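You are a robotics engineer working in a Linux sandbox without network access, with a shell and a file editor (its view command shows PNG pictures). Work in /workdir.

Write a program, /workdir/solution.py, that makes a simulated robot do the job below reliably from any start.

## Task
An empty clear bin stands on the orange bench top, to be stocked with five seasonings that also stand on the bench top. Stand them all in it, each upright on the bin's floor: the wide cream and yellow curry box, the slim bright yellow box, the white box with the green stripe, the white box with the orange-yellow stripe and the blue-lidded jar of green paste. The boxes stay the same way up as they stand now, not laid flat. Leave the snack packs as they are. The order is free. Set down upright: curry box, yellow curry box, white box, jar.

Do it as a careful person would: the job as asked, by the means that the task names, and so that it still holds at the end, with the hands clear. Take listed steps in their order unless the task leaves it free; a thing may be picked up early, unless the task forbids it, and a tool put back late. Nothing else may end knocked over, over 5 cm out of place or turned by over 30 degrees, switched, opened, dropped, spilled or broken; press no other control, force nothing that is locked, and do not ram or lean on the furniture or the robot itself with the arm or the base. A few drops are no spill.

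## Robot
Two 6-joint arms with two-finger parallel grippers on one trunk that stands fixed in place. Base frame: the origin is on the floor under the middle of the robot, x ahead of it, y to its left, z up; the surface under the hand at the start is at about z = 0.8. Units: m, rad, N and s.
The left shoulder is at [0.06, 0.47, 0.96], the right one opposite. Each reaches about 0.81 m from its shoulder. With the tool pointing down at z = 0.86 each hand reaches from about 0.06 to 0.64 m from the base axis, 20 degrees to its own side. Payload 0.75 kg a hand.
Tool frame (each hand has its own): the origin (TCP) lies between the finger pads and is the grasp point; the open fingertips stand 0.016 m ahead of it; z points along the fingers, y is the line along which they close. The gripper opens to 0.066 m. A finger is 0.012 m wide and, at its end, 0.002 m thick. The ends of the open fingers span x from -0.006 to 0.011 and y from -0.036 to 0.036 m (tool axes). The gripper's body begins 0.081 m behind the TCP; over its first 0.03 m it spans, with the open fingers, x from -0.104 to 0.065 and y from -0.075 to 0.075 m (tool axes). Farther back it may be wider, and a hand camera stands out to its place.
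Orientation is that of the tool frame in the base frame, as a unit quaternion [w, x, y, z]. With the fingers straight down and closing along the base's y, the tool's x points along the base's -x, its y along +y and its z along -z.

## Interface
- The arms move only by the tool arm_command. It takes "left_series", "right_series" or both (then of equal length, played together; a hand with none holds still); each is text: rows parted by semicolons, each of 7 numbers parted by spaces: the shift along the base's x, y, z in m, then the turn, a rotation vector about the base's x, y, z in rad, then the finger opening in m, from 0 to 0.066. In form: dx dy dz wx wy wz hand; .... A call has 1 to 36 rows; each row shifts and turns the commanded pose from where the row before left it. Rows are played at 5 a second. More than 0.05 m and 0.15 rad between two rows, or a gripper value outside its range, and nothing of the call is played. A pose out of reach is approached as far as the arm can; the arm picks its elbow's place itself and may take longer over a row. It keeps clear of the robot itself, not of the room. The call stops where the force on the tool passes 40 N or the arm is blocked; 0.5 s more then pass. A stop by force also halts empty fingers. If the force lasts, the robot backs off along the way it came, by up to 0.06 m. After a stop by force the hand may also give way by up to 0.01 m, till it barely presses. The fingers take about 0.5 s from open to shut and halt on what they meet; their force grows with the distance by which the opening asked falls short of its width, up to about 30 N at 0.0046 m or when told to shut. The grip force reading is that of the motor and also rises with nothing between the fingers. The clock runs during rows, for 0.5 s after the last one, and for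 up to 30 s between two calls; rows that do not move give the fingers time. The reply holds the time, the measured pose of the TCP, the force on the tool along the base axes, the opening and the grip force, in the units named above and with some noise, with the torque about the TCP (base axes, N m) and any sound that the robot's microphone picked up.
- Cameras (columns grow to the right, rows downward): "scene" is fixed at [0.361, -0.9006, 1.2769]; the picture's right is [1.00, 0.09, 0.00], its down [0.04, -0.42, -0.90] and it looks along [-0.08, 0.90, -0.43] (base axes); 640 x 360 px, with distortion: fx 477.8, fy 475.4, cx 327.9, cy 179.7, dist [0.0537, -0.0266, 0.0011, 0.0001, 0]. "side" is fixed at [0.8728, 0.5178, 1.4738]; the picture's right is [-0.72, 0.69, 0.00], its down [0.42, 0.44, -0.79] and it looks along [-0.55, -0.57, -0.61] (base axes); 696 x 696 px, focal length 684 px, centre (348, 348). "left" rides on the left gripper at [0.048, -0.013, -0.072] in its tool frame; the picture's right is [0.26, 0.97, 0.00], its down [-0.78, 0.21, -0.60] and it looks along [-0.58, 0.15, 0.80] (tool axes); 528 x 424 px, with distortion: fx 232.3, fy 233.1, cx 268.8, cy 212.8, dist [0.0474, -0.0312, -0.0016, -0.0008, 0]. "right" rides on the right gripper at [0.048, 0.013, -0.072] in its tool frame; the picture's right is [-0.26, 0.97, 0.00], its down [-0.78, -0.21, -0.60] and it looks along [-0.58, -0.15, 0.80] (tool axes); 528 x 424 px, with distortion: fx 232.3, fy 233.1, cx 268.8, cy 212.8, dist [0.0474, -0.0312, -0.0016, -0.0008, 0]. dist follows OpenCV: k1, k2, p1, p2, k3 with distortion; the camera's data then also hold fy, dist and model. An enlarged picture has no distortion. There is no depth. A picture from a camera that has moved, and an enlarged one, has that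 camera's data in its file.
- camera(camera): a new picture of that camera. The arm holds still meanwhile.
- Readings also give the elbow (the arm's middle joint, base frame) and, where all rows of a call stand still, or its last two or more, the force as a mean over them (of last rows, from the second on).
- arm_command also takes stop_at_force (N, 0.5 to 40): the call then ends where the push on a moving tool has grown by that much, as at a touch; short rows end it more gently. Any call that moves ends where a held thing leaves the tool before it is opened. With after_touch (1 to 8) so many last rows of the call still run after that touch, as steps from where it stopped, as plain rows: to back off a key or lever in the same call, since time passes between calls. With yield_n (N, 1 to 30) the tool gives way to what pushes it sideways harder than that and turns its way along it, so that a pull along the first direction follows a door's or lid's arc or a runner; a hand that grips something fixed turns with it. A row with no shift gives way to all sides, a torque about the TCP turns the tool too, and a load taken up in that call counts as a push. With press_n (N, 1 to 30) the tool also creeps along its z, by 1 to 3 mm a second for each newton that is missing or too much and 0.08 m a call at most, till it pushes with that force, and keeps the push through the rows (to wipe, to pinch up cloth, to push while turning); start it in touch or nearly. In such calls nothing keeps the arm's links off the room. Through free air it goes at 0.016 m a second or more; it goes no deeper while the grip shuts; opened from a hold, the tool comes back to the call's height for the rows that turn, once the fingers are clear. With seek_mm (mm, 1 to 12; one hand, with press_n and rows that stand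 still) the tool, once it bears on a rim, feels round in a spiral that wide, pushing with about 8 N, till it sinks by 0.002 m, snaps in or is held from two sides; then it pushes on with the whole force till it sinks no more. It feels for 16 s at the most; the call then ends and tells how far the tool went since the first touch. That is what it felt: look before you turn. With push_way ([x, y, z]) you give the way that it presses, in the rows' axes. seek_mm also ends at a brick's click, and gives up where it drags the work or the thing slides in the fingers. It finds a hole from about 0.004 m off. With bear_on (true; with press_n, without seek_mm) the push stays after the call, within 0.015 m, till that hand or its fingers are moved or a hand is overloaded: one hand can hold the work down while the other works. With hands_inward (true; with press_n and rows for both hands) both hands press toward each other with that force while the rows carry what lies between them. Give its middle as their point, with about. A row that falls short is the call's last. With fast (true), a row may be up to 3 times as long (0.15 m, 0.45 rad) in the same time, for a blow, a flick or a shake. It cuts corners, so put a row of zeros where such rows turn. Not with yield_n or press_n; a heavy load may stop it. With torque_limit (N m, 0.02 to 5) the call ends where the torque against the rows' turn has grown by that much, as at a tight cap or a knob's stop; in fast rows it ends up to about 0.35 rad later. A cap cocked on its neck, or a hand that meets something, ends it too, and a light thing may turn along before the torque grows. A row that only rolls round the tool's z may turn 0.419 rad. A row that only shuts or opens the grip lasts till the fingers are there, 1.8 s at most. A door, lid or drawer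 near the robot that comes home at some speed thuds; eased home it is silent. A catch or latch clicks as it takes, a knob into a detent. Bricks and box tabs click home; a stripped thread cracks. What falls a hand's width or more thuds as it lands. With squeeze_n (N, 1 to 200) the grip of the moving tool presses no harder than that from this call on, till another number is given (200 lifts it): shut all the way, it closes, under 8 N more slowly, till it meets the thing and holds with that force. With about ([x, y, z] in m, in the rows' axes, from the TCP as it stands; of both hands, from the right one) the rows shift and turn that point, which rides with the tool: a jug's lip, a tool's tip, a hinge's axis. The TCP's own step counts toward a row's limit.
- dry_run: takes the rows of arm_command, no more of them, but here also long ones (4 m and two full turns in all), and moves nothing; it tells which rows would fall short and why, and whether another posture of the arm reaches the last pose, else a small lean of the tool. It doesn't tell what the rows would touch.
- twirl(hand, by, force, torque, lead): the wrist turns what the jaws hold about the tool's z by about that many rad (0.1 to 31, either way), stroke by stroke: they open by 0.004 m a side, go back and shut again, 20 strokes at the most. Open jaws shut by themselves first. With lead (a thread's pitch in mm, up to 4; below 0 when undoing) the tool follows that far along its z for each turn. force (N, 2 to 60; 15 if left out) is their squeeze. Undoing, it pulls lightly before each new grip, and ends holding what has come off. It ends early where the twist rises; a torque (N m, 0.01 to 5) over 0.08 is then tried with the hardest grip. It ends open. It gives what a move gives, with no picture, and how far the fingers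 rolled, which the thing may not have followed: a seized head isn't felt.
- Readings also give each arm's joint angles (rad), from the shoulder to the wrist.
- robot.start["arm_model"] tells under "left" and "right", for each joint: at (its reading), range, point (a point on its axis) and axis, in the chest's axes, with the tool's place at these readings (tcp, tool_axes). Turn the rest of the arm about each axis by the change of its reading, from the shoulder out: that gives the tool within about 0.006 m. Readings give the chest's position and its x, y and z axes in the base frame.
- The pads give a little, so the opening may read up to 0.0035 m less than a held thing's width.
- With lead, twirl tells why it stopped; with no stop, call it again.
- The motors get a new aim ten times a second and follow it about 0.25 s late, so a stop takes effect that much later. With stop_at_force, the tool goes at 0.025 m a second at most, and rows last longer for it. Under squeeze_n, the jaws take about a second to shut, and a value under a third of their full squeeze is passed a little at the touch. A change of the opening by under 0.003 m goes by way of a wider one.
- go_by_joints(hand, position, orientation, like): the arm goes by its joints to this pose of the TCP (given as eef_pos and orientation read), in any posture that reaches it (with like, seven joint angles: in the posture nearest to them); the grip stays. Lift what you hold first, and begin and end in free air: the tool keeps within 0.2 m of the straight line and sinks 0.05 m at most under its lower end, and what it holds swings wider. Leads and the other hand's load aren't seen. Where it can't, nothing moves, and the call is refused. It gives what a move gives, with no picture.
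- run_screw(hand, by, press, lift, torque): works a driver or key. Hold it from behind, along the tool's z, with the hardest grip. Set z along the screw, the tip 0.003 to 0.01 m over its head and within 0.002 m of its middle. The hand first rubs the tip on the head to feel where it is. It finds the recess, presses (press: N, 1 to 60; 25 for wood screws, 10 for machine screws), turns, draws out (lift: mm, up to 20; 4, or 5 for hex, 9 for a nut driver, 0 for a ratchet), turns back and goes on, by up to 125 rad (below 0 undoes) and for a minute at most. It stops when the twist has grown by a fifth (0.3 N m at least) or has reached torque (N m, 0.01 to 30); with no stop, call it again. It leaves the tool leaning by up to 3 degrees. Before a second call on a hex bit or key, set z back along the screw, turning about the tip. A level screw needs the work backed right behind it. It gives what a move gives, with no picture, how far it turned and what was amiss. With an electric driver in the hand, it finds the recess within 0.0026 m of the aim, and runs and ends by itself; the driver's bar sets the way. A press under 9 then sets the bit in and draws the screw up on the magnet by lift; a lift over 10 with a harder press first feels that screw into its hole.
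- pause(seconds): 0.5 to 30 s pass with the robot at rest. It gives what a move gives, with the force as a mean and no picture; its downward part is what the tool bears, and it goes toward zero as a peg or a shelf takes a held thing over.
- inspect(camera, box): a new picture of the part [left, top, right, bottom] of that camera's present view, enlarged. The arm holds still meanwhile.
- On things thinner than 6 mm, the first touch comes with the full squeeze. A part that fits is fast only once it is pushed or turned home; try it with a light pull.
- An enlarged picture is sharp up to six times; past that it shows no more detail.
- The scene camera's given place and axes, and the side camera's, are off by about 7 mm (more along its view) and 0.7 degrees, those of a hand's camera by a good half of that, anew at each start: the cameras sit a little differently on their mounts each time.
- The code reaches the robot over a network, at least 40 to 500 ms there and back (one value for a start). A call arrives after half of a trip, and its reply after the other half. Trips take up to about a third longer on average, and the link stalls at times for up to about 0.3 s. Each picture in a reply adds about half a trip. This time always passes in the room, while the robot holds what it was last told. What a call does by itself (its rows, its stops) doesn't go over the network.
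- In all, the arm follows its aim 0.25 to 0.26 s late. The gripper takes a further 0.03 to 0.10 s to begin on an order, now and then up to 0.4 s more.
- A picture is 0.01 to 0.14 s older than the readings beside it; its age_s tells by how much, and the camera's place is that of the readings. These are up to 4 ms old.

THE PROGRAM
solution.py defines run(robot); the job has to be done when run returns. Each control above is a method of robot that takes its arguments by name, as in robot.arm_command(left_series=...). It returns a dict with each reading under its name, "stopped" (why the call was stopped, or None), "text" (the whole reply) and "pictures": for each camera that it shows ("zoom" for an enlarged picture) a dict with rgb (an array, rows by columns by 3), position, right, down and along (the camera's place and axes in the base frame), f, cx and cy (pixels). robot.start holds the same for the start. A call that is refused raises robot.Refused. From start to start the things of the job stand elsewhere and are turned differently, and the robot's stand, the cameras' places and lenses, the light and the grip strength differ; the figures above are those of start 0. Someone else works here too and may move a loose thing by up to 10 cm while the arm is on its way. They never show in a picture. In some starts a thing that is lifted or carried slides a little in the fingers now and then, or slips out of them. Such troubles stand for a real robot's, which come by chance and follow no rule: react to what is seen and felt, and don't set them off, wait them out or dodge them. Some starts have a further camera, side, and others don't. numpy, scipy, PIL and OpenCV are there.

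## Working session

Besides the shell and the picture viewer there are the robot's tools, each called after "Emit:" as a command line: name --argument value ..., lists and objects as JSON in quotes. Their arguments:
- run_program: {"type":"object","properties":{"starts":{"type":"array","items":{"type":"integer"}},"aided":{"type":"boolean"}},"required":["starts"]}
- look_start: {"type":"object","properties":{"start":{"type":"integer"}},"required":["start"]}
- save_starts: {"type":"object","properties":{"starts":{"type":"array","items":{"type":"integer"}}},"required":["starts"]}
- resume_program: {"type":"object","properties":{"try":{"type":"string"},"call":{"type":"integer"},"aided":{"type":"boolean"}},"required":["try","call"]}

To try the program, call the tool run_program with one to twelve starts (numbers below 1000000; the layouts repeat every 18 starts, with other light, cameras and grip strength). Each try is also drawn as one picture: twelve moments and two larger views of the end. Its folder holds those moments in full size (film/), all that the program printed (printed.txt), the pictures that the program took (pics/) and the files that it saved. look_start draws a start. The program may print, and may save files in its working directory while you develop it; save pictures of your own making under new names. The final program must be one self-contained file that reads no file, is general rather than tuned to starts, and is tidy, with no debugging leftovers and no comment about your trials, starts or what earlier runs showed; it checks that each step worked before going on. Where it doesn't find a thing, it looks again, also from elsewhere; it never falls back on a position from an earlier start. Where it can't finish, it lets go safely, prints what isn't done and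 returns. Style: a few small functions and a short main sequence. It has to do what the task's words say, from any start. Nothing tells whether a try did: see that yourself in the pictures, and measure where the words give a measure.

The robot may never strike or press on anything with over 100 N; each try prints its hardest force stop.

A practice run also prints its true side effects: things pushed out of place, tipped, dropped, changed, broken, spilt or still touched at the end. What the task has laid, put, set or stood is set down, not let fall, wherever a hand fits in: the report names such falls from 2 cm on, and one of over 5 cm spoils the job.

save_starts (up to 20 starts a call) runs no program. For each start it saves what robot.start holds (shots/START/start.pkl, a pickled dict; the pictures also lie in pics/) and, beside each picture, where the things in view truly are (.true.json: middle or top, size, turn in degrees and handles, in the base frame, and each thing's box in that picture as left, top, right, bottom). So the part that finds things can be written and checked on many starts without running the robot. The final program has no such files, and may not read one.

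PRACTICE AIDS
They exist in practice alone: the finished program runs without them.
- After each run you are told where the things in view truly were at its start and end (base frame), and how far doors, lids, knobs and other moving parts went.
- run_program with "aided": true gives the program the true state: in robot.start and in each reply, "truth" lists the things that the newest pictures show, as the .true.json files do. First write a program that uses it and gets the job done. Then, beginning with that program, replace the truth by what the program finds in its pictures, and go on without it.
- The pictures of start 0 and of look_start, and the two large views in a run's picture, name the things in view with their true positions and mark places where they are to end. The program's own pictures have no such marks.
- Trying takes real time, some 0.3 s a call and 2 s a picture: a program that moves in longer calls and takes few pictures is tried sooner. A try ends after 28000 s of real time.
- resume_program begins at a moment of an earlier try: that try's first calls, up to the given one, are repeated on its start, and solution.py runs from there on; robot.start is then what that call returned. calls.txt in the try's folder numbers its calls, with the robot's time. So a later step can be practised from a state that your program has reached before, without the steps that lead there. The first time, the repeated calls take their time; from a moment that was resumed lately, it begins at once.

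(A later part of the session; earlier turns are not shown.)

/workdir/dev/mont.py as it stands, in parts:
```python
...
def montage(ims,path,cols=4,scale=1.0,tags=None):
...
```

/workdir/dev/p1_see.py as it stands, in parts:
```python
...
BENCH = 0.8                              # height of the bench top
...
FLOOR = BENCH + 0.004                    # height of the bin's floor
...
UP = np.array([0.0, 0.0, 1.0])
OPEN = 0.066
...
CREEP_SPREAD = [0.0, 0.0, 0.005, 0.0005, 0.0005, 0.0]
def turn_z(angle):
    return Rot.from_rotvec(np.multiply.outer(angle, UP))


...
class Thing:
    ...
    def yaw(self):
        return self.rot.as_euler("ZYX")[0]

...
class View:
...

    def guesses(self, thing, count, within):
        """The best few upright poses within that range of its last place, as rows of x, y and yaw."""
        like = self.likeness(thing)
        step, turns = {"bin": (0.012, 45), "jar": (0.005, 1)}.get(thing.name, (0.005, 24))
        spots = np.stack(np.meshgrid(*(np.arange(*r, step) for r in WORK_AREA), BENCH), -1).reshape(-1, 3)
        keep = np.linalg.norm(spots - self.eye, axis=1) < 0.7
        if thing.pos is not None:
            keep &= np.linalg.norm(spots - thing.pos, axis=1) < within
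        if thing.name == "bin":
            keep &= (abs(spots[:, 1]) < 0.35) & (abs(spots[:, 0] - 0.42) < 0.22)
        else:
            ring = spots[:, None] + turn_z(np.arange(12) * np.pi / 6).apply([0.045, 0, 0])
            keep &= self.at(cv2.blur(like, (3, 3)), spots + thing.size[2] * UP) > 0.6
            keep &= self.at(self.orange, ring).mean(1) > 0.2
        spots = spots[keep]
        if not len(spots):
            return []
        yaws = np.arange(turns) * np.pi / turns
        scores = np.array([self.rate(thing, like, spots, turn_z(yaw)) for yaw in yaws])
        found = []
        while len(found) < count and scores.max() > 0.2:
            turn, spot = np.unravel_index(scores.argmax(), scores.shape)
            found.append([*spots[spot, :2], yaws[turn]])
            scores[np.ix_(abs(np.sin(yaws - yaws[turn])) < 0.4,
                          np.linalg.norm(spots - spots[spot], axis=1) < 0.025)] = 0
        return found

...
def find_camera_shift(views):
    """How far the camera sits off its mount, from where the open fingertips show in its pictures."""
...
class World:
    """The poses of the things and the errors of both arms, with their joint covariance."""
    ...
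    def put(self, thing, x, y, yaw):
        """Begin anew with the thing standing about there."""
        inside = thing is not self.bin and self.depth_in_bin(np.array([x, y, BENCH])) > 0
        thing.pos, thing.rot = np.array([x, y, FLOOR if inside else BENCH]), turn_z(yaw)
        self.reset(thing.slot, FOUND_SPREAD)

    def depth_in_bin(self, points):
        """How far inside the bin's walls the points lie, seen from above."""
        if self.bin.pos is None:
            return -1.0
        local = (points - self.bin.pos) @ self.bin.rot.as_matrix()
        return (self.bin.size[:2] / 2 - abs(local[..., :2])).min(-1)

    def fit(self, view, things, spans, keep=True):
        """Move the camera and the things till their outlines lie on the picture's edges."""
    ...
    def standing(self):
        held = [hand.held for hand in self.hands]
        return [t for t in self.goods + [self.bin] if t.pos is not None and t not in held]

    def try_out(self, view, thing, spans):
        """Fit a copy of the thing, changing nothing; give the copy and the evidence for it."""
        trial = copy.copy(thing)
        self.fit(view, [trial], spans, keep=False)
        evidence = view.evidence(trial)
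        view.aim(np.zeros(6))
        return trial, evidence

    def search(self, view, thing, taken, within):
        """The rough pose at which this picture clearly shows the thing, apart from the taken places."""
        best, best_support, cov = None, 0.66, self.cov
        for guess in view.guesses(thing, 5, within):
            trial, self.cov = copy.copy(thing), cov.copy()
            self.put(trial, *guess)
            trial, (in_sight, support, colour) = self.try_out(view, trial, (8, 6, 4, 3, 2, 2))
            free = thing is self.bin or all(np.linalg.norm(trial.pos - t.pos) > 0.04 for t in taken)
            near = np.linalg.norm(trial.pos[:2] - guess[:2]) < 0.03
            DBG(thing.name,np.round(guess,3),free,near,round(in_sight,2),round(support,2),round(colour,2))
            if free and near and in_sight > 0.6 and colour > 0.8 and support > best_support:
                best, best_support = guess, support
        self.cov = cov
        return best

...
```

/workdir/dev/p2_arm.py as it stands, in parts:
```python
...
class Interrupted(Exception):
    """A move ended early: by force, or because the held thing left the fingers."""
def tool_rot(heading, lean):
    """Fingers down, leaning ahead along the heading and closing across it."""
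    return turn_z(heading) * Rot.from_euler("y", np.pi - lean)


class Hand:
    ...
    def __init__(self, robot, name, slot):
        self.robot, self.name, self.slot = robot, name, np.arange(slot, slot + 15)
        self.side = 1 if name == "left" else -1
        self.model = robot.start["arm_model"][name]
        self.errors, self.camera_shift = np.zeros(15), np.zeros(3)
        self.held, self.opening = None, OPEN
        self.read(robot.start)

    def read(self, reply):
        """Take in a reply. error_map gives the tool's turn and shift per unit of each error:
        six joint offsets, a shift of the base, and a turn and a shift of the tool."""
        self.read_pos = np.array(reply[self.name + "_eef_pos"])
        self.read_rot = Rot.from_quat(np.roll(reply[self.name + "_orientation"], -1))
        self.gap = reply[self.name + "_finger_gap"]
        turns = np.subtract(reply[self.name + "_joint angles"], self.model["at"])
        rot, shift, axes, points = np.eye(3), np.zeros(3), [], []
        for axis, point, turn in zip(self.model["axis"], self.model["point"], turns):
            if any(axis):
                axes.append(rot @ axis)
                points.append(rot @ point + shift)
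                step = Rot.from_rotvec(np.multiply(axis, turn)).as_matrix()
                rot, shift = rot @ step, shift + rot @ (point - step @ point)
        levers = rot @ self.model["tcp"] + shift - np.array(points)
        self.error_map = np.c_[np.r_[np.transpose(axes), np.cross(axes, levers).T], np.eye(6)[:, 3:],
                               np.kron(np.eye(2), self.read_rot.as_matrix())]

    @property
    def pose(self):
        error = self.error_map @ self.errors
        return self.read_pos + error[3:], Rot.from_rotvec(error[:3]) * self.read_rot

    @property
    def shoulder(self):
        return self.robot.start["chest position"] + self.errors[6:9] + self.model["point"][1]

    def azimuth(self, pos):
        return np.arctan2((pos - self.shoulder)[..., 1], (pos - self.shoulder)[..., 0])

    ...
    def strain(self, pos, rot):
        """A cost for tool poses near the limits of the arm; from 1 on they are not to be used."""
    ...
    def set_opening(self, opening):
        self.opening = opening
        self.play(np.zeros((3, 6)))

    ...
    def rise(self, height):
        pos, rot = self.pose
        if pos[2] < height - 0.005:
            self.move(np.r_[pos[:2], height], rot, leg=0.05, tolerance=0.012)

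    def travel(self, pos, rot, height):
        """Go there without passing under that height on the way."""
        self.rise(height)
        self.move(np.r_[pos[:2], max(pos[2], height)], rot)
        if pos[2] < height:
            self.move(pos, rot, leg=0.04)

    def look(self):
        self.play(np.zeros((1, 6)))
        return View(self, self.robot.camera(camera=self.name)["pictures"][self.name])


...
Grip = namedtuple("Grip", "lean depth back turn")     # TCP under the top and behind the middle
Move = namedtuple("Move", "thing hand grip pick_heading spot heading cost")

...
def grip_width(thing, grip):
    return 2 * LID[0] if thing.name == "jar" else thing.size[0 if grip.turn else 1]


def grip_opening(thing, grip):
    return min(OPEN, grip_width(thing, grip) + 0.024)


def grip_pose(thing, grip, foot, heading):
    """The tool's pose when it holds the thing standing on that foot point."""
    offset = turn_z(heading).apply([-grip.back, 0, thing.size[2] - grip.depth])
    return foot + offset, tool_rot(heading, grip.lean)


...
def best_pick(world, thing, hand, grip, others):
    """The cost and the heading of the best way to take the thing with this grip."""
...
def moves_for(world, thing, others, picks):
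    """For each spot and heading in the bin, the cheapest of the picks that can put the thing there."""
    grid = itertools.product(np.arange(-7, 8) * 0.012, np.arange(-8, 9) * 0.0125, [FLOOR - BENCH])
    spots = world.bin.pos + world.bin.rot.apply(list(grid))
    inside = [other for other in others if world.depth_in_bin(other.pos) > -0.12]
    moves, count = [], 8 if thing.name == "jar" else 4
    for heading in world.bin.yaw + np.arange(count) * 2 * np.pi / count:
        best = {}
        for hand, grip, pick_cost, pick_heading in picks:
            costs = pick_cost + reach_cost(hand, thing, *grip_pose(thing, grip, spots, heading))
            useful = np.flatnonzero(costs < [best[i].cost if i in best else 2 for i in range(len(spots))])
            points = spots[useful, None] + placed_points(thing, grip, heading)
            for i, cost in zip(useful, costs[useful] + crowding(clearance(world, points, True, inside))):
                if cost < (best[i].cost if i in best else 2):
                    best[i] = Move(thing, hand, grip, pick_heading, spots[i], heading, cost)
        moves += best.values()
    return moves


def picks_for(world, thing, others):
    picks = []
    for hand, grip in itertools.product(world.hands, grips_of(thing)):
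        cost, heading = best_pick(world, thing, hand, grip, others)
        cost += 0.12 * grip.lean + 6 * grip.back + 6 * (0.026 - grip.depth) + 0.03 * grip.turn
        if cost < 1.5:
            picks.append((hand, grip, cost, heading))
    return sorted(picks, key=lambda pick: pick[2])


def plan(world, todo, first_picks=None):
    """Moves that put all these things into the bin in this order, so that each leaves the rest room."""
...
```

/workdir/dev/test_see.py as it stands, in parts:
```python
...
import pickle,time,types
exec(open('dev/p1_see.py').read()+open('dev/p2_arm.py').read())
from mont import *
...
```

```bash
cd /workdir; python3 - <<'EOF'
s=open('dev/p1_see.py').read()
a=s.index('    def search(self')
s=s[:a]+'''    def search(self, view, thing, taken):
        """The rough pose at which this picture clearly shows the thing, apart from the taken places."""
        best, best_score, cov = None, 0.42 if thing is self.bin else 0.58, self.cov
        for guess in view.guesses(thing, 5):
            trial, self.cov = copy.copy(thing), cov.copy()
            self.put(trial, *guess)
            if thing is self.bin or all(np.linalg.norm(trial.pos - t.pos) > 0.035 for t in taken):
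                _, (in_sight, support, colour) = self.try_out(view, trial, (8, 6, 4, 3, 2, 2))
                DBG(thing.name,np.round(guess,3),1,1,round(in_sight,2),round(support,2),round(colour,2))
                if in_sight > 0.55 and colour > 0.9 and support ** 2 * in_sight ** 0.5 > best_score:
                    best, best_score = guess, support ** 2 * in_sight ** 0.5
        self.cov = cov
        return best

    def observe(self, view):
        """Update everything from one picture, and return the things that it shows."""
        seen, doubted = [], []
        view.others = [thing for thing in self.goods if thing.pos is not None]
        for thing in self.standing():
            self.cov[thing.slot, thing.slot] += np.square(CREEP_SPREAD)
            _, (in_sight, support, colour) = self.try_out(view, thing, (8, 5, 3, 2))
            if in_sight > 0.3:
                (seen if support > 0.55 and colour > 0.7 else doubted).append(thing)
        view.others = [thing for thing in view.others if thing not in doubted]
        for thing in doubted + [thing for thing in self.goods + [self.bin] if thing.pos is None]:
            guess = self.search(view, thing, view.others)
            if guess:
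                self.put(thing, *guess)
                seen.append(thing)
                view.others += [thing] * (thing is not self.bin)
        if seen:
            self.fit(view, seen, (8, 6, 4, 3, 2, 2))
        return seen
'''
s=s.replace('''    def guesses(self, thing, count, within):
        """The best few upright poses within that range of its last place, as rows of x, y and yaw."""''','''    def guesses(self, thing, count):
        """The best few upright poses, near its last place if it has one, as rows of x, y and yaw."""''')
s=s.replace("< within","< 0.14")
open('dev/p1_see.py','w').write(s)

s=open('dev/p2_arm.py').read()
s=s.replace('''        self.errors, self.camera_shift = np.zeros(15), np.zeros(3)
        self.held, self.opening = None, OPEN
        self.read(robot.start)
''','''        self.errors, self.camera_shift = np.zeros(15), np.zeros(3)
        self.held, self.grip, self.opening = None, None, OPEN
        self.read(robot.start)
''')
s=s.replace('''                               np.kron(np.eye(2), self.read_rot.as_matrix())]
''','''                               np.kron(np.eye(2), self.read_rot.as_matrix())]
        if self.held:
            self.carry_along()

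    def carry_along(self):
        """Put the held thing where the grip has it."""
        (pos, rot), (offset, turn) = self.pose, grip_pose(self.held, self.grip, np.zeros(3), self.grip.turn)
        self.held.rot = rot * turn.inv()
        self.held.pos = pos - self.held.rot.apply(offset)
''')
s=s.replace("Move = namedtuple(\"Move\", \"thing hand grip pick_heading spot heading cost\")","Move = namedtuple(\"Move\", \"thing hand grip spot heading cost\")")
s=s.replace("for hand, grip, pick_cost, pick_heading in picks:","for hand, grip, pick_cost in picks:")
s=s.replace("Move(thing, hand, grip, pick_heading, spots[i], heading, cost)","Move(thing, hand, grip, spots[i], heading, cost)")
s=s.replace('''        cost, heading = best_pick(world, thing, hand, grip, others)
''','''        cost, _ = best_pick(world, thing, hand, grip, others)
''').replace("picks.append((hand, grip, cost, heading))","picks.append((hand, grip, cost))")
open('dev/p2_arm.py','w').write(s)
EOF
cat > dev/p3_job.py <<'EOF'


# ---------------------------------------------------------------- the job

TRAVEL_HEIGHT = BENCH + 0.19
SURVEY = ((0.32, 0.36), (0.52, 0.36), (0.42, 0.06))    # spots for the left hand to look at; mirrored


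def park(hand):
    spot = np.array([0.22, 0.42 * hand.side, 1.18])
    if np.linalg.norm(hand.pose[0] - spot) > 0.04:
        hand.travel(spot, tool_rot(0, 0), TRAVEL_HEIGHT)


def make_way(world, hand):
    park(world.hands[hand is world.hands[0]])


def look_at(world, hand, target, distance, swing=0.0):
    """A picture of that spot from about that far, with the tool leaning no more than it has to."""
    leans = np.arange(0.1, 0.9, 0.05)
    rots = turn_z(hand.azimuth(target) + swing) * Rot.from_euler("y", (np.pi - leans)[:, None])
    spots = target - rots.apply([0.03 - 0.25 * distance, 0, distance])
    best = int((hand.strain(spots, rots) + 0.2 * leans).argmin())
    make_way(world, hand)
    hand.travel(spots[best], rots[best], TRAVEL_HEIGHT)
    return hand.look()


def survey(world):
    """Look over the bench with both hands, and measure where their cameras sit."""
    for hand in world.hands:
        views = [hand.look()] + [look_at(world, hand, np.array([x, y * hand.side, BENCH]), 0.4) for x, y in SURVEY]
        shift = find_camera_shift(views)
        if shift is not None:
            hand.camera_shift = shift
        for view in views[1:]:
            world.observe(view)


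def find_lost(world):
    """Look from more and more places, till all the things are found."""
    for swing, hand, (x, y) in itertools.product((0.6, -0.6, 0), world.hands, SURVEY):
        if all(thing.pos is not None for thing in world.goods + [world.bin]):
            break
        world.observe(look_at(world, hand, np.array([x, y * hand.side, BENCH]), 0.36, swing))


def carry_height(world, hand):
    """The height of the TCP at which what it holds passes over everything."""
    return hand.pose[0][2] - hand.held.pos[2] + FLOOR + max(t.size[2] for t in world.standing()) + 0.04


def take(world, move):
    """Come up to the thing, looking at it on the way, and grip it."""
    thing, hand, grip = move.thing, move.hand, move.grip
    others = [t for t in world.standing() if t not in (thing, world.bin)]
    turn = best_pick(world, thing, hand, grip, others)[1] - thing.yaw

    def short_of_grip(distance):
        pos, rot = grip_pose(thing, grip, thing.pos, thing.yaw + turn)
        return pos - rot.apply(distance * UP), rot

    def confirm():
        before = thing.pos, thing.yaw
        if thing not in world.observe(hand.look()):
            thing.pos = None
            raise Interrupted(f"the {thing.name} is gone")
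        if np.linalg.norm(thing.pos - before[0]) > 0.025 or np.cos(thing.yaw - before[1]) < 0.96:
            raise Interrupted(f"the {thing.name} has moved")

    make_way(world, hand)
    hand.opening = grip_opening(thing, grip)
    hand.travel(*short_of_grip(grip.depth + 0.11), TRAVEL_HEIGHT)
    confirm()
    hand.move(*short_of_grip(grip.depth + 0.035), leg=0.04, tolerance=0.003)
    confirm()
    hand.move(*short_of_grip(0), leg=0.025, tolerance=0.002, pace=0.012)
    hand.set_opening(0)
    if abs(hand.gap - grip_width(thing, grip) + 0.002) > 0.006:
        raise Interrupted(f"the fingers missed the {thing.name}")
    hand.held, hand.grip = thing, grip
    hand.carry_along()
    hand.look()


def set_down(world, hand, move, todo):
    """Carry the held thing over the bin, choose its spot anew from there, and stand it on the floor."""
    height = carry_height(world, hand)
    hand.rise(height)
    hand.look()
    pos, rot = grip_pose(hand.held, hand.grip, move.spot, move.heading)
    hand.travel(np.r_[pos[:2], height], rot, height)
    world.observe(hand.look())
    move = plan(world, todo, [(hand, hand.grip, 0)])[0]
    pos, rot = grip_pose(hand.held, hand.grip, move.spot, move.heading)
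    hand.travel(np.r_[pos[:2], height], rot, height)
    hand.move(pos + 0.02 * UP, rot, leg=0.035, tolerance=0.003, pace=0.02)
    world.observe(hand.look())
    hand.move(pos, rot, leg=0.01, tolerance=0.0015, pace=0.006)
    hand.look()


def let_go(world, hand):
    """Open the fingers and draw them back along themselves."""
    thing, hand.held = hand.held, None
    if thing:
        hand.set_opening(grip_opening(thing, hand.grip))
        world.put(thing, *thing.pos[:2], thing.yaw)
    pos, rot = hand.pose
    if pos[2] < TRAVEL_HEIGHT:
        hand.move(pos - rot.apply(0.04 * UP), rot, leg=0.02, pace=0.012)
        hand.move(pos - rot.apply(0.13 * UP), rot, leg=0.05)
    if thing and thing not in world.observe(hand.look()):
        thing.pos = None


def is_stocked(world, thing):
    return thing.pos is not None and world.depth_in_bin(thing.pos) > 0


def run(robot):
    world = World(robot)
    survey(world)
    for _ in range(12):
        find_lost(world)
        todo = [thing for thing in world.goods if thing.pos is not None and not is_stocked(world, thing)]
        moves = todo and plan(world, todo)
        if not moves:
            break
        move = moves[0]
        try:
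            take(world, move)
            set_down(world, move.hand, move, todo)
        except Interrupted as reason:
            print("Starting over:", reason)
        let_go(world, move.hand)
    for hand in world.hands:
        park(hand)
    left = [thing.name for thing in world.goods if not is_stocked(world, thing)]
    print("Not in the bin: " + ", ".join(left) if left else "All five stand in the bin.")
EOF
cat > dev/p4_dev.py <<'EOF'


# ================================================================ development only
import pickle, sys, traceback, time as _time
DBG = lambda *a: None
NM = {'curry box': ['curry box'], 'first white box': ['five-spice box', 'ginger powder box'], 'second white box': ['five-spice box', 'ginger powder box'], 'slim yellow box': ['wasabi box'], 'jar': ['chive paste jar'], 'bin': ['empty bin']}
LOGF = [None]
TRUTH = {}


def LOG(*a):
    if LOGF[0]: print(*a, file=LOGF[0], flush=True)


def err(t):
    cs = [TRUTH[n] for n in NM[t.name] if n in TRUTH]
    if t.pos is None: return t.name[:2] + '?'
    if not cs: return '%s[%d,%d,%d]' % (t.name[:2], *(t.pos[:2] * 1000).round(), np.degrees(t.yaw))
    mid = t.pos + t.rot.apply([0, 0, t.size[2] / 2])
    c = min(cs, key=lambda c: np.linalg.norm(mid - c['centre']))
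    d = (mid - c['centre']) * 1000
    y = (np.degrees(t.yaw) - c['yaw'] + 90) % 180 - 90
    return '%s(%d,%d,%d%s%s)' % (t.name[:2], *d.round(), '' if t.name == 'jar' else ',%d' % round(y), ' T%d' % c['tilt'] if c.get('tilt', 0) > 1.5 else '')


class Spy:
    def __init__(s, robot):
        s.robot, s.start, s.Refused, s.calls = robot, robot.start, robot.Refused, []
        TRUTH.update({t['name']: t for t in s.start.get('truth', []) if 'centre' in t})

    def __getattr__(s, name):
        def call(**k):
            r = getattr(s.robot, name)(**k)
            TRUTH.update({t['name']: t for t in r.get('truth') or [] if 'centre' in t})
            s.calls.append((name, k, r))
            if name == 'arm_command':
                h = [x for x in ('left', 'right') if x + '_series' in k][0]
                rows = np.array([[float(v) for v in row.split()] for row in k[h + '_series'].split(';')])
                extra = [l for l in r['text'].split('\n') if not l.startswith(('time', 'left_', 'right_', 'chest')) and 'joints allow' not in l]
                LOG('  #%d t%.1f %s n%d d%s -> %s gap%.1f F%s %s %s' % (len(s.calls), r['time'], h[0], len(rows), (rows[:, :3].sum(0) * 1000).round().astype(int).tolist(), (np.array(r[h + '_eef_pos']) * 1000).round(1).tolist(), r[h + '_finger_gap'] * 1000, np.round(r[h + '_wrist_force']).astype(int).tolist(), r['stopped'] or '', extra or ''))
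            return r
        return call


def _wrap(owner, name, after=None, before=None):
    old = owner[name] if isinstance(owner, dict) else getattr(owner, name)

    def new(*a, **k):
        if before: before(*a, **k)
        r = old(*a, **k)
        if after: after(r, *a, **k)
        return r
    owner.__setitem__(name, new) if isinstance(owner, dict) else setattr(owner, name, new)


SPY, VIEWS = [None], []
def _view(r, v, h, pic):
    v.n = len(SPY[0].calls); v.truth = dict(TRUTH); v.pic = pic
    if h.held: LOG('held #%d' % v.n, err(h.held), np.round([np.degrees(h.grip.lean), h.grip.depth * 1e3, h.grip.back * 1e3], 1))
def _obs(seen, w, v):
    keep = dict(TRUTH); TRUTH.update(v.truth)
    LOG('see #%d %s:' % (v.n, v.hand.name[0]), ' '.join(err(t) for t in seen)); TRUTH.update(keep)
    if HOOK[0]: HOOK[0](w, v, seen)
HOOK = [None]
_wrap(View, '__init__', _view)
_wrap(World, 'observe', _obs)
_wrap(Hand, 'move', lambda r, h, pos, rot, **k: LOG('  move res', ((h.pose[0] - pos) * 1000).round(1), round(np.degrees((h.pose[1] * rot.inv()).magnitude()), 1)))
_wrap(globals(), 'plan', lambda P, *a, **k: LOG('plan', P and '|'.join('%s %s l%d d%d b%d t%d c%.2f @%d,%d h%d' % (m.thing.name[:2], m.hand.name[0], round(np.degrees(m.grip.lean)), m.grip.depth * 1e3, m.grip.back * 1e3, np.degrees(m.grip.turn), m.cost, *(m.spot[:2] * 1e3), np.degrees(m.heading)) for m in P)))
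_wrap(globals(), 'find_camera_shift', lambda r, *a: LOG('shift', None if r is None else (r * 1000).round(1)))
for _n in ('take', 'set_down', 'let_go', 'find_lost'):
    _wrap(globals(), _n, before=lambda *a, _n=_n, **k: LOG('==', _n))
_run, _print = run, print
def print(*a, **k):
    _print(*a, **k)
    if 'file' not in k: LOG('PRINT', *a)


def run(robot, log='log.txt', save=True):
    LOGF[0] = open(log, 'w')
    SPY[0] = spy = Spy(robot)
    try:
        _run(spy)
    except Exception:
        print(traceback.format_exc()[-900:])
    if save: pickle.dump((spy.start, spy.calls), open('log.pkl', 'wb'))
EOF
cat > dev/build.sh <<'EOF'
#!/bin/sh
cd /workdir
if [ "$1" = final ]; then cat dev/p1_see.py dev/p2_arm.py dev/p3_job.py | grep -v '^ *DBG(' > solution.py
else cat dev/p1_see.py dev/p2_arm.py dev/p3_job.py dev/p4_dev.py > solution.py; fi
python3 -c "import ast;ast.parse(open('solution.py').read())"; wc -l solution.py
EOF
chmod +x dev/build.sh; dev/build.sh; python3 -c "
import solution as s,numpy as np
from scipy.spatial.transform import Rotation as Rot
print((s.turn_z(.3)*Rot.from_euler('y',(np.pi-np.arange(3)*.1)[:,None])).as_quat())"
```

```text
923 solution.py
[[-1.49438132e-01  9.88771078e-01  9.15044653e-18  6.05447668e-17]
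 [-1.49251374e-01  9.87535372e-01  7.46879372e-03  4.94179571e-02]
 [-1.48691564e-01  9.83831341e-01  1.49189193e-02  9.87123950e-02]]
```

Emit:
run_program --starts '[0]' --aided true

```text
start 0: the program ran to its end; ended at 558 s after 524 calls; force stops 0; side effects: none; picture: runs/005_start0/film.png
truly, at the start (base frame, m): curry box middle [0.409, 0.122, 0.836], turned 121.0 degrees; empty bin top [0.367, -0.094, 0.804], turned 92.0 degrees; wasabi box middle [0.447, 0.24, 0.857], turned -39.0 degrees; five-spice box middle [0.305, -0.383, 0.835], turned -89.0 degrees; ginger powder box middle [0.541, -0.369, 0.835], turned 74.0 degrees; chive paste jar middle [0.488, 0.35, 0.861], turned -174.0 degrees; empty bin middle [0.367, -0.094, 0.85], turned 92.0 degrees; cocoa biscuit pack middle [0.704, 0.09, 0.81], turned -124.0 degrees
truly, at the end (base frame, m): curry box middle [0.317, -0.058, 0.84], turned 92.0 degrees; empty bin top [0.367, -0.094, 0.804], turned 92.0 degrees; wasabi box middle [0.264, -0.051, 0.861], turned -88.0 degrees; five-spice box middle [0.368, -0.145, 0.839], turned -88.0 degrees; ginger powder box middle [0.43, -0.056, 0.839], turned 2.0 degrees; chive paste jar middle [0.43, -0.127, 0.865], turned 112.0 degrees
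truly, parts that move: left bench drawer slides from 0 (shut) to 380 (open) mm: 0 at the start, 0 to 0 on the way, 0 at the end; scan key slides from 0 (shut) to 2 (open) mm: -0 at the start, -0 to -0 on the way, -0 at the end
Not in the bin: slim yellow box
```

View /workdir/runs/005_start0/film.png

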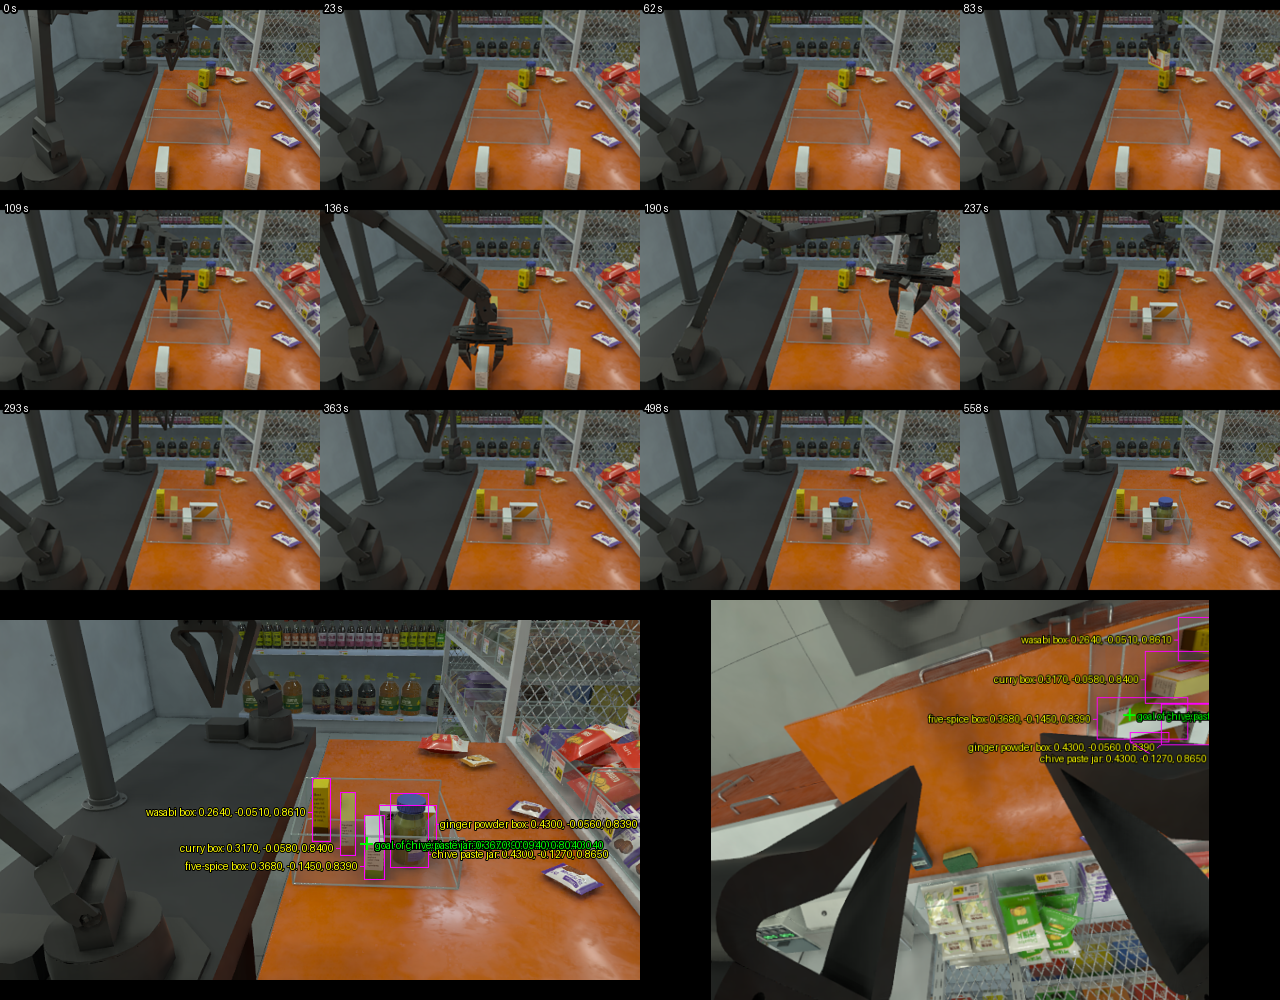

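```bash
cd /workdir; ls -la runs/005_start0 | head -20; grep -v '^  ' runs/005_start0/log.txt | cut -c1-220; grep -c . runs/005_start0/log.txt
```

```text
total 61784
drwxr-xr-x 4 agent agent     4096 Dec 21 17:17 .
drwxr-xr-x 8 agent agent     4096 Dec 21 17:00 ..
-rw-r--r-- 1 agent agent    11957 Jan  1  1970 calls.txt
drwxr-xr-x 2 agent agent     4096 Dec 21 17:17 film
-rw-r--r-- 1 agent agent  1553655 Jan  1  1970 film.png
-rw-r--r-- 1 agent agent 61578121 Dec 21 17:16 log.pkl
-rw-r--r-- 1 agent agent    44549 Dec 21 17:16 log.txt
drwxr-xr-x 2 agent agent     4096 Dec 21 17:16 pics
-rw-r--r-- 1 agent agent       32 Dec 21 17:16 printed.txt
-rw-r--r-- 1 agent agent    45087 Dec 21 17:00 solution.py
shift [ 1.2  3.3 -1.5]
see #12 l: ja(-8,-4,0)
see #17 l: ja(7,3,0) cu(9,-2,0,1) sl(8,0,0,1)
see #22 l: cu(13,-1,-1,0) sl(13,1,1,0) ja(13,3,0) bi(13,-1,0,0)
shift [-2.5 -5.7  0.5]
see #31 r: fi(-3,14,0,2) se(0,20,0,1)
see #36 r: se(6,-7,0,0) bi(7,-4,0,0)
see #41 r: cu(10,-3,0,0) se(7,-7,0,0) bi(8,-4,0,-1)
== find_lost
plan cu l l10 d24 b0 t0 c0.23 @324,-63 h271|fi r l0 d24 b0 t0 c0.07 @436,-60 h361|se r l0 d24 b0 t0 c0.15 @413,-145 h91|sl l l20 d14 b0 t90 c0.29 @397,-13 h271|ja l l50 d9 b0 t0 c0.58 @289,-172 h316
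== take
see #53 l: cu(10,-4,0,0) se(7,-6,0,0) bi(9,-3,0,0)
see #57 l: cu(10,-4,0,0)
held #63 cu(10,-6,0,0) [10. 24.  0.]
== set_down
held #69 cu(10,-4,0,0) [10. 24.  0.]
held #74 cu(8,-4,0,0 T8) [10. 24.  0.]
see #74 l: 
plan cu l l10 d24 b0 t0 c0.14 @324,-62 h271|fi r l0 d24 b0 t0 c0.07 @437,-59 h361|se r l0 d24 b0 t0 c0.15 @426,-144 h91|sl l l20 d14 b0 t90 c0.31 @274,-52 h361|ja l l50 d9 b0 t0 c0.59 @352,-170 h271
held #85 cu(8,-5,0,0) [10. 24.  0.]
see #85 l: fi(5,-3,0,0)
held #89 cu(8,-5,-1,0) [10. 24.  0.]
== let_go
see #97 l: cu(8,-3,0,0) fi(5,-3,0,0) se(7,-6,0,0) bi(8,-2,0,-1)
== find_lost
plan fi r l0 d24 b20 t0 c0.27 @375,-144 h91|se r l0 d24 b0 t0 c0.07 @436,-58 h361|sl l l20 d14 b0 t90 c0.30 @273,-50 h361|ja l l50 d9 b0 t0 c0.36 @437,-130 h316
== take
see #111 r: cu(8,-3,0,-1) fi(4,-3,0,0) se(7,-5,0,0) bi(7,-3,-1,-1)
see #115 r: cu(7,-3,0,-1) fi(4,-2,0,0) bi(6,-3,-1,-1)
held #121 fi(4,-1,-1,0) [ 0. 24. 20.]
== set_down
held #127 fi(5,-2,0,0) [ 0. 24. 20.]
held #132 fi(5,0,-2,-1) [ 0. 24. 20.]
see #132 r: ja(11,-3,0)
plan fi r l0 d24 b20 t0 c0.12 @374,-145 h91|se r l0 d24 b0 t0 c0.07 @435,-60 h361|sl l l20 d14 b0 t90 c0.30 @272,-51 h361|ja l l50 d9 b0 t0 c0.36 @436,-132 h316
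held #140 fi(5,-1,-2,-1) [ 0. 24. 20.]
see #140 r: 
held #144 fi(5,-1,-2,0) [ 0. 24. 20.]
== let_go
see #151 r: fi(6,-1,0,-1) sl(10,-3,1,-1) ja(11,-3,0) bi(7,-3,0,-1)
== find_lost
plan se r l0 d24 b0 t0 c0.11 @435,-59 h361|sl l l20 d14 b0 t90 c0.30 @272,-51 h361|ja l l50 d9 b0 t0 c0.40 @437,-131 h316
== take
see #158 r: se(4,-5,0,0) ja(11,-3,0) bi(7,-4,0,0)
see #162 r: se(4,-5,0,0)
held #168 se(3,-5,-2,0) [ 0. 24.  0.]
== set_down
held #174 se(3,-5,-2,-1) [ 0. 24.  0.]
held #180 se(5,-4,1,-1 T7) [ 0. 24.  0.]
see #180 r: 
plan se r l0 d24 b0 t0 c0.09 @435,-59 h361|sl l l20 d14 b0 t90 c0.31 @272,-52 h361|ja l l50 d9 b0 t0 c0.40 @437,-131 h316
held #188 se(5,-4,2,0) [ 0. 24.  0.]
see #188 r: 
held #198 se(5,-4,1,-1) [ 0. 24.  0.]
== let_go
see #206 r: fi(6,-1,0,-1) se(6,-4,0,-1)
== find_lost
plan sl l l20 d14 b0 t90 c0.31 @272,-52 h361|ja l l50 d9 b0 t0 c0.40 @437,-131 h316
== take
see #218 l: sl(10,-3,1,-1) ja(11,-3,0)
see #222 l: sl(11,-3,1,-1) ja(11,-3,0)
held #227 sl(11,-2,0,-1) [20. 14.  0.]
== set_down
held #233 sl(11,-1,0,-1) [20. 14.  0.]
held #239 sl(9,-2,1,0 T9) [20. 14.  0.]
see #239 l: fi(6,-2,0,-1)
plan sl l l20 d14 b0 t90 c0.14 @272,-53 h361|ja l l50 d9 b0 t0 c0.40 @437,-132 h316
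held #247 sl(9,-3,1,-1) [20. 14.  0.]
see #247 l: fi(6,-2,0,-1)
held #251 sl(9,-3,1,-1) [20. 14.  0.]
== let_go
see #260 l: cu(7,-3,0,0) fi(6,-3,0,0) se(6,-4,0,-1) bi(5,-3,-1,0)
== find_lost
see #267 l: ja(10,-3,0)
see #272 l: ja(10,-3,0)
see #277 l: cu(7,-3,0,0) fi(6,-3,0,0) se(6,-4,0,-1) ja(10,-3,0) bi(5,-3,-1,0)
see #286 r: fi(6,-2,0,0) se(6,-4,0,-1) ja(10,-3,0) bi(6,-4,-1,0)
see #290 r: fi(6,-2,0,0)
see #295 r: cu(7,-3,0,0) fi(6,-2,0,0) se(6,-4,1,-1) ja(10,-3,0) bi(6,-4,-1,0)
see #303 l: fi(6,-2,0,-1) se(6,-4,1,-1) ja(10,-3,0)
see #307 l: ja(10,-3,0)
see #312 l: fi(6,-2,0,-1) se(6,-3,1,-1) bi(6,-3,-1,0)
see #319 r: cu(7,-3,0,0) fi(6,-2,0,-1) se(7,-3,1,0)
see #324 r: 
see #330 r: fi(6,-2,0,0) se(7,-3,1,0) bi(7,-3,-1,-1)
see #337 l: ja(10,-3,0)
see #341 l: ja(10,-3,0)
see #346 l: cu(7,-3,0,0) se(6,-4,1,-1) ja(10,-3,0) bi(6,-4,-1,0)
see #354 r: bi(6,-4,-1,-1)
see #358 r: fi(6,-2,1,-1) se(6,-4,1,0) bi(6,-4,-1,-1)
see #363 r: cu(7,-3,0,0) fi(6,-3,1,-1) bi(6,-4,-1,-1)
plan ja l l50 d9 b0 t0 c0.42 @436,-132 h316
== take
see #375 l: ja(10,-3,0)
see #379 l: ja(9,-3,0)
held #384 ja(9,-4,-1) [50.  9.  0.]
== set_down
held #389 ja(10,-4,-1) [50.  9.  0.]
held #396 ja(8,-5,-2 T6) [50.  9.  0.]
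see #396 l: 
plan ja l l50 d9 b0 t0 c0.17 @436,-131 h316
held #403 ja(6,-5,-1) [50.  9.  0.]
see #403 l: 
held #408 ja(7,-4,-1) [50.  9.  0.]
== let_go
see #416 l: ja(7,-4,0)
== find_lost
see #423 l: 
see #428 l: 
see #434 l: cu(7,-3,0,0) fi(6,-2,0,0) se(6,-4,1,-1) bi(6,-3,-1,0)
see #443 r: fi(6,-2,1,-1) ja(6,-4,0) bi(6,-3,-1,0)
see #447 r: fi(6,-2,1,0)
see #452 r: fi(6,-2,1,-1) se(6,-4,1,-1) ja(6,-4,0) bi(6,-4,-1,0)
see #460 l: se(6,-4,1,-1) ja(6,-4,0) bi(6,-4,-1,0)
see #464 l: 
see #470 l: fi(6,-2,1,-1) se(6,-3,0,-1) ja(6,-4,0) bi(6,-4,-1,0)
see #477 r: fi(6,-2,1,-1) se(6,-3,0,-1) ja(6,-4,0)
see #482 r: 
see #488 r: fi(6,-3,1,-1) se(6,-3,0,-1) ja(5,-4,0) bi(6,-4,-1,-1)
see #495 l: 
see #499 l: 
see #504 l: cu(7,-3,0,0) se(6,-4,0,-1) ja(5,-4,0) bi(6,-3,-1,0)
see #511 r: bi(6,-3,-1,-1)
see #515 r: ja(6,-4,0)
see #520 r: cu(7,-3,0,0) fi(6,-3,1,-1) se(7,-4,0,-1) ja(5,-4,0) bi(6,-4,-1,-1)
PRINT Not in the bin: slim yellow box
682
```

```bash
cd /workdir; awk '/== take/{c++} c==1' runs/005_start0/log.txt | cut -c1-130 | head -75; cat > dev/pics.py <<'EOF'
import sys,pickle;sys.path.insert(0,'dev')
from mont import *
d=sys.argv[1];st,C=pickle.load(open(f'runs/{d}/log.pkl','rb'))
ns=[int(a) for a in sys.argv[2:]]
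montage([list(C[n-1][2]['pictures'].values())[0]['rgb'] for n in ns],'dev/m.png',4 if len(ns)>6 else 3,.75 if len(ns)>6 else 1,ns)
EOF
python3 dev/pics.py 005_start0 57 63 74 89 115 121 132 144 222 227 251 260 379 384 403 416
```

```text
== take
  #42 t57.0 r n3 d[-37, -82, 0] -> [289.0, -246.6, 1176.0] gap66.0 F[9, 10, 10]  
  #43 t58.4 r n4 d[-41, -89, 2] -> [247.9, -336.7, 1182.5] gap66.0 F[8, 6, 10]  
  #44 t59.6 r n3 d[-36, -79, -5] -> [211.1, -417.5, 1181.2] gap66.0 F[7, 3, 10]  
  #45 t60.6 r n1 d[3, 5, -4] -> [209.5, -415.4, 1178.8] gap66.0 F[3, -1, 10]  
  move res [-4.4 -2.9  1.1] 0.7
  #46 t62.0 l n4 d[48, -71, -48] -> [252.3, 354.0, 1131.7] gap51.2 F[1, 1, 7]  
  #47 t63.5 l n4 d[50, -68, -49] -> [301.6, 285.9, 1076.2] gap51.2 F[-7, 8, -6]  
  #48 t64.9 l n4 d[50, -69, -41] -> [352.3, 220.1, 1035.0] gap51.2 F[-9, 9, -5]  
  #49 t66.3 l n4 d[47, -73, -48] -> [399.1, 147.1, 985.3] gap51.2 F[-11, 11, -3]  
  move res [-1.6 -0.9 -2.2] 0.7
  #50 t67.2 l n1 d[2, 1, -8] -> [401.9, 142.3, 982.3] gap51.2 F[1, -2, 6]  
  #51 t68.0 l n1 d[-1, 6, -5] -> [401.4, 147.1, 974.5] gap51.2 F[4, -5, 4]  
  move res [ 0.8 -0.8 -2.7] 0.4
  #52 t68.8 l n1 d[0, 0, 0] -> [401.4, 147.5, 974.1] gap51.2 F[4, -4, 2]  
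see #53 l: cu(10,-4,0,0) se(7,-6,0,0) bi(9,-3,0,0)
  #54 t70.3 l n2 d[2, -5, -35] -> [404.3, 145.0, 944.2] gap51.2 F[3, -2, 6]  
  #55 t71.3 l n2 d[2, -8, -39] -> [405.3, 137.9, 904.9] gap51.2 F[4, -2, 6]  
  move res [-0.8  1.2 -0.2] 0.1
  #56 t72.1 l n1 d[0, 0, 0] -> [405.4, 137.6, 903.7] gap51.2 F[2, -1, 6]  
see #57 l: cu(10,-4,0,0)
  #58 t73.5 l n2 d[2, -3, -19] -> [407.6, 133.8, 885.4] gap51.2 F[4, -2, 5]  
  #59 t74.5 l n2 d[2, -3, -19] -> [408.6, 132.2, 864.4] gap51.2 F[-2, 3, 4]  
  #60 t75.6 l n2 d[3, -4, -16] -> [411.0, 127.0, 847.8] gap51.2 F[0, 0, 4]  
  move res [-0.3 -0.9 -0. ] 0.2
  #61 t77.0 l n3 d[0, 0, 0] -> [411.3, 126.7, 847.4] gap25.9 F[1, -1, 6]  
  #62 t77.8 l n1 d[0, 0, 0] -> [411.3, 126.7, 847.4] gap25.9 F[1, 1, 6]  
held #63 cu(10,-6,0,0) [10. 24.  0.]
== set_down
  #64 t79.1 l n2 d[0, 0, 42] -> [407.4, 130.2, 866.1] gap25.9 F[-1, 0, -9]  
  #65 t80.4 l n3 d[4, -4, 65] -> [413.5, 124.0, 930.4] gap25.9 F[2, -2, -9]  
  #66 t81.4 l n2 d[-2, 3, 41] -> [412.6, 125.5, 970.6] gap25.9 F[0, 2, -10]  
  #67 t82.5 l n2 d[-1, 1, 42] -> [412.7, 125.5, 1013.9] gap25.9 F[0, 1, -9]  
  move res [ 1.1 -1.   1. ] 0.4
  #68 t83.3 l n1 d[0, 0, 0] -> [412.3, 125.6, 1014.6] gap25.9 F[1, 2, -10]  
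held #69 cu(10,-4,0,0) [10. 24.  0.]
  #70 t84.8 l n3 d[-32, -60, -1] -> [380.7, 67.9, 1032.4] gap25.9 F[-14, 16, -10]  
  #71 t86.0 l n3 d[-31, -61, -19] -> [351.3, 7.2, 1013.1] gap25.9 F[-14, 22, -10]  
  #72 t87.2 l n3 d[-32, -59, 1] -> [319.5, -50.2, 1011.1] gap25.9 F[-13, 25, -8]  
  move res [-1.5  1.6 -1.6] 7.3
  #73 t88.0 l n1 d[0, 0, 0] -> [320.5, -52.7, 1011.5] gap25.9 F[-13, 26, -10]  
held #74 cu(8,-4,0,0 T8) [10. 24.  0.]
see #74 l: 
plan cu l l10 d24 b0 t0 c0.14 @324,-62 h271|fi r l0 d24 b0 t0 c0.07 @437,-59 h361|se r l0 d24 b0 t0 c0.15 @426,-144 h91|sl l l20 d
  #75 t91.4 l n1 d[1, 1, 1] -> [318.9, -54.0, 1004.5] gap25.9 F[9, -19, 7]  
  #76 t92.2 l n1 d[3, 3, 8] -> [321.3, -52.2, 1002.6] gap25.9 F[14, -29, 7]  
  #77 t93.0 l n1 d[0, 1, 10] -> [321.7, -51.2, 1006.4] gap25.9 F[-1, 0, -9]  
  #78 t94.0 l n1 d[0, 0, 6] -> [322.7, -52.0, 1014.6] gap25.9 F[3, -7, -6]  
  move res [ 1.2 -0.7  2.1] 8.3
  #79 t95.1 l n2 d[0, 0, -29] -> [322.2, -50.2, 988.8] gap25.9 F[15, -29, 6]  
  #80 t96.1 l n2 d[0, -1, -32] -> [321.1, -49.2, 973.2] gap25.9 F[7, -12, 5]  
  #81 t97.5 l n3 d[1, -2, -45] -> [322.1, -51.7, 935.1] gap25.9 F[1, -3, 4]  
  #82 t98.5 l n2 d[-1, 1, -35] -> [322.0, -50.9, 901.7] gap25.9 F[2, -5, 5]  
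  #83 t99.6 l n2 d[-1, 0, -30] -> [321.7, -49.2, 871.7] gap25.9 F[4, -4, 5]  
  move res [ 0.5  1.8 -0.2] 0.2
  #84 t100.4 l n1 d[0, 0, 0] -> [321.7, -49.1, 871.1] gap25.9 F[4, -4, 4]  
held #85 cu(8,-5,0,0) [10. 24.  0.]
see #85 l: fi(5,-3,0,0)
  #86 t101.7 l n2 d[0, -1, -10] -> [321.3, -50.5, 862.3] gap25.9 F[3, -5, 5]  
  #87 t102.7 l n2 d[0, -1, -10] -> [321.7, -50.8, 851.6] gap25.9 F[-2, 2, 4]  
  move res [ 0.1  0.2 -0.3] 0.2
  #88 t103.6 l n1 d[0, 0, 0] -> [321.8, -51.0, 851.5] gap25.9 F[2, -3, 6]  
held #89 cu(8,-5,-1,0) [10. 24.  0.]
== let_go
  #90 t105.6 l n3 d[0, 0, 0] -> [321.9, -51.2, 851.6] gap50.7 F[-5, 9, -3]  
  #91 t106.6 l n2 d[0, 2, 13] -> [320.9, -48.8, 851.6] gap50.7 F[1, -1, -2]  
  #92 t107.8 l n3 d[1, 2, 26] -> [318.8, -45.1, 865.3] gap50.7 F[6, -11, -5]  
  #93 t109.0 l n3 d[3, 1, 26] -> [321.7, -45.9, 891.0] gap50.7 F[3, -6, -6]  
  move res [ 0.1 -1.6  0.1] 0.2
  #94 t110.1 l n2 d[0, 9, 44] -> [322.3, -38.3, 935.0] gap50.7 F[-2, 2, -8]  
  #95 t111.2 l n2 d[-1, 9, 44] -> [322.6, -32.8, 981.3] gap50.7 F[-2, 2, -8]  
  move res [ 1.6 -3.8  1.8] 0.3
  #96 t112.0 l n1 d[0, 0, 0] -> [322.7, -32.7, 981.7] gap50.7 F[4, -8, -3]  
see #97 l: cu(8,-3,0,0) fi(5,-3,0,0) se(7,-6,0,0) bi(8,-2,0,-1)
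== find_lost
```

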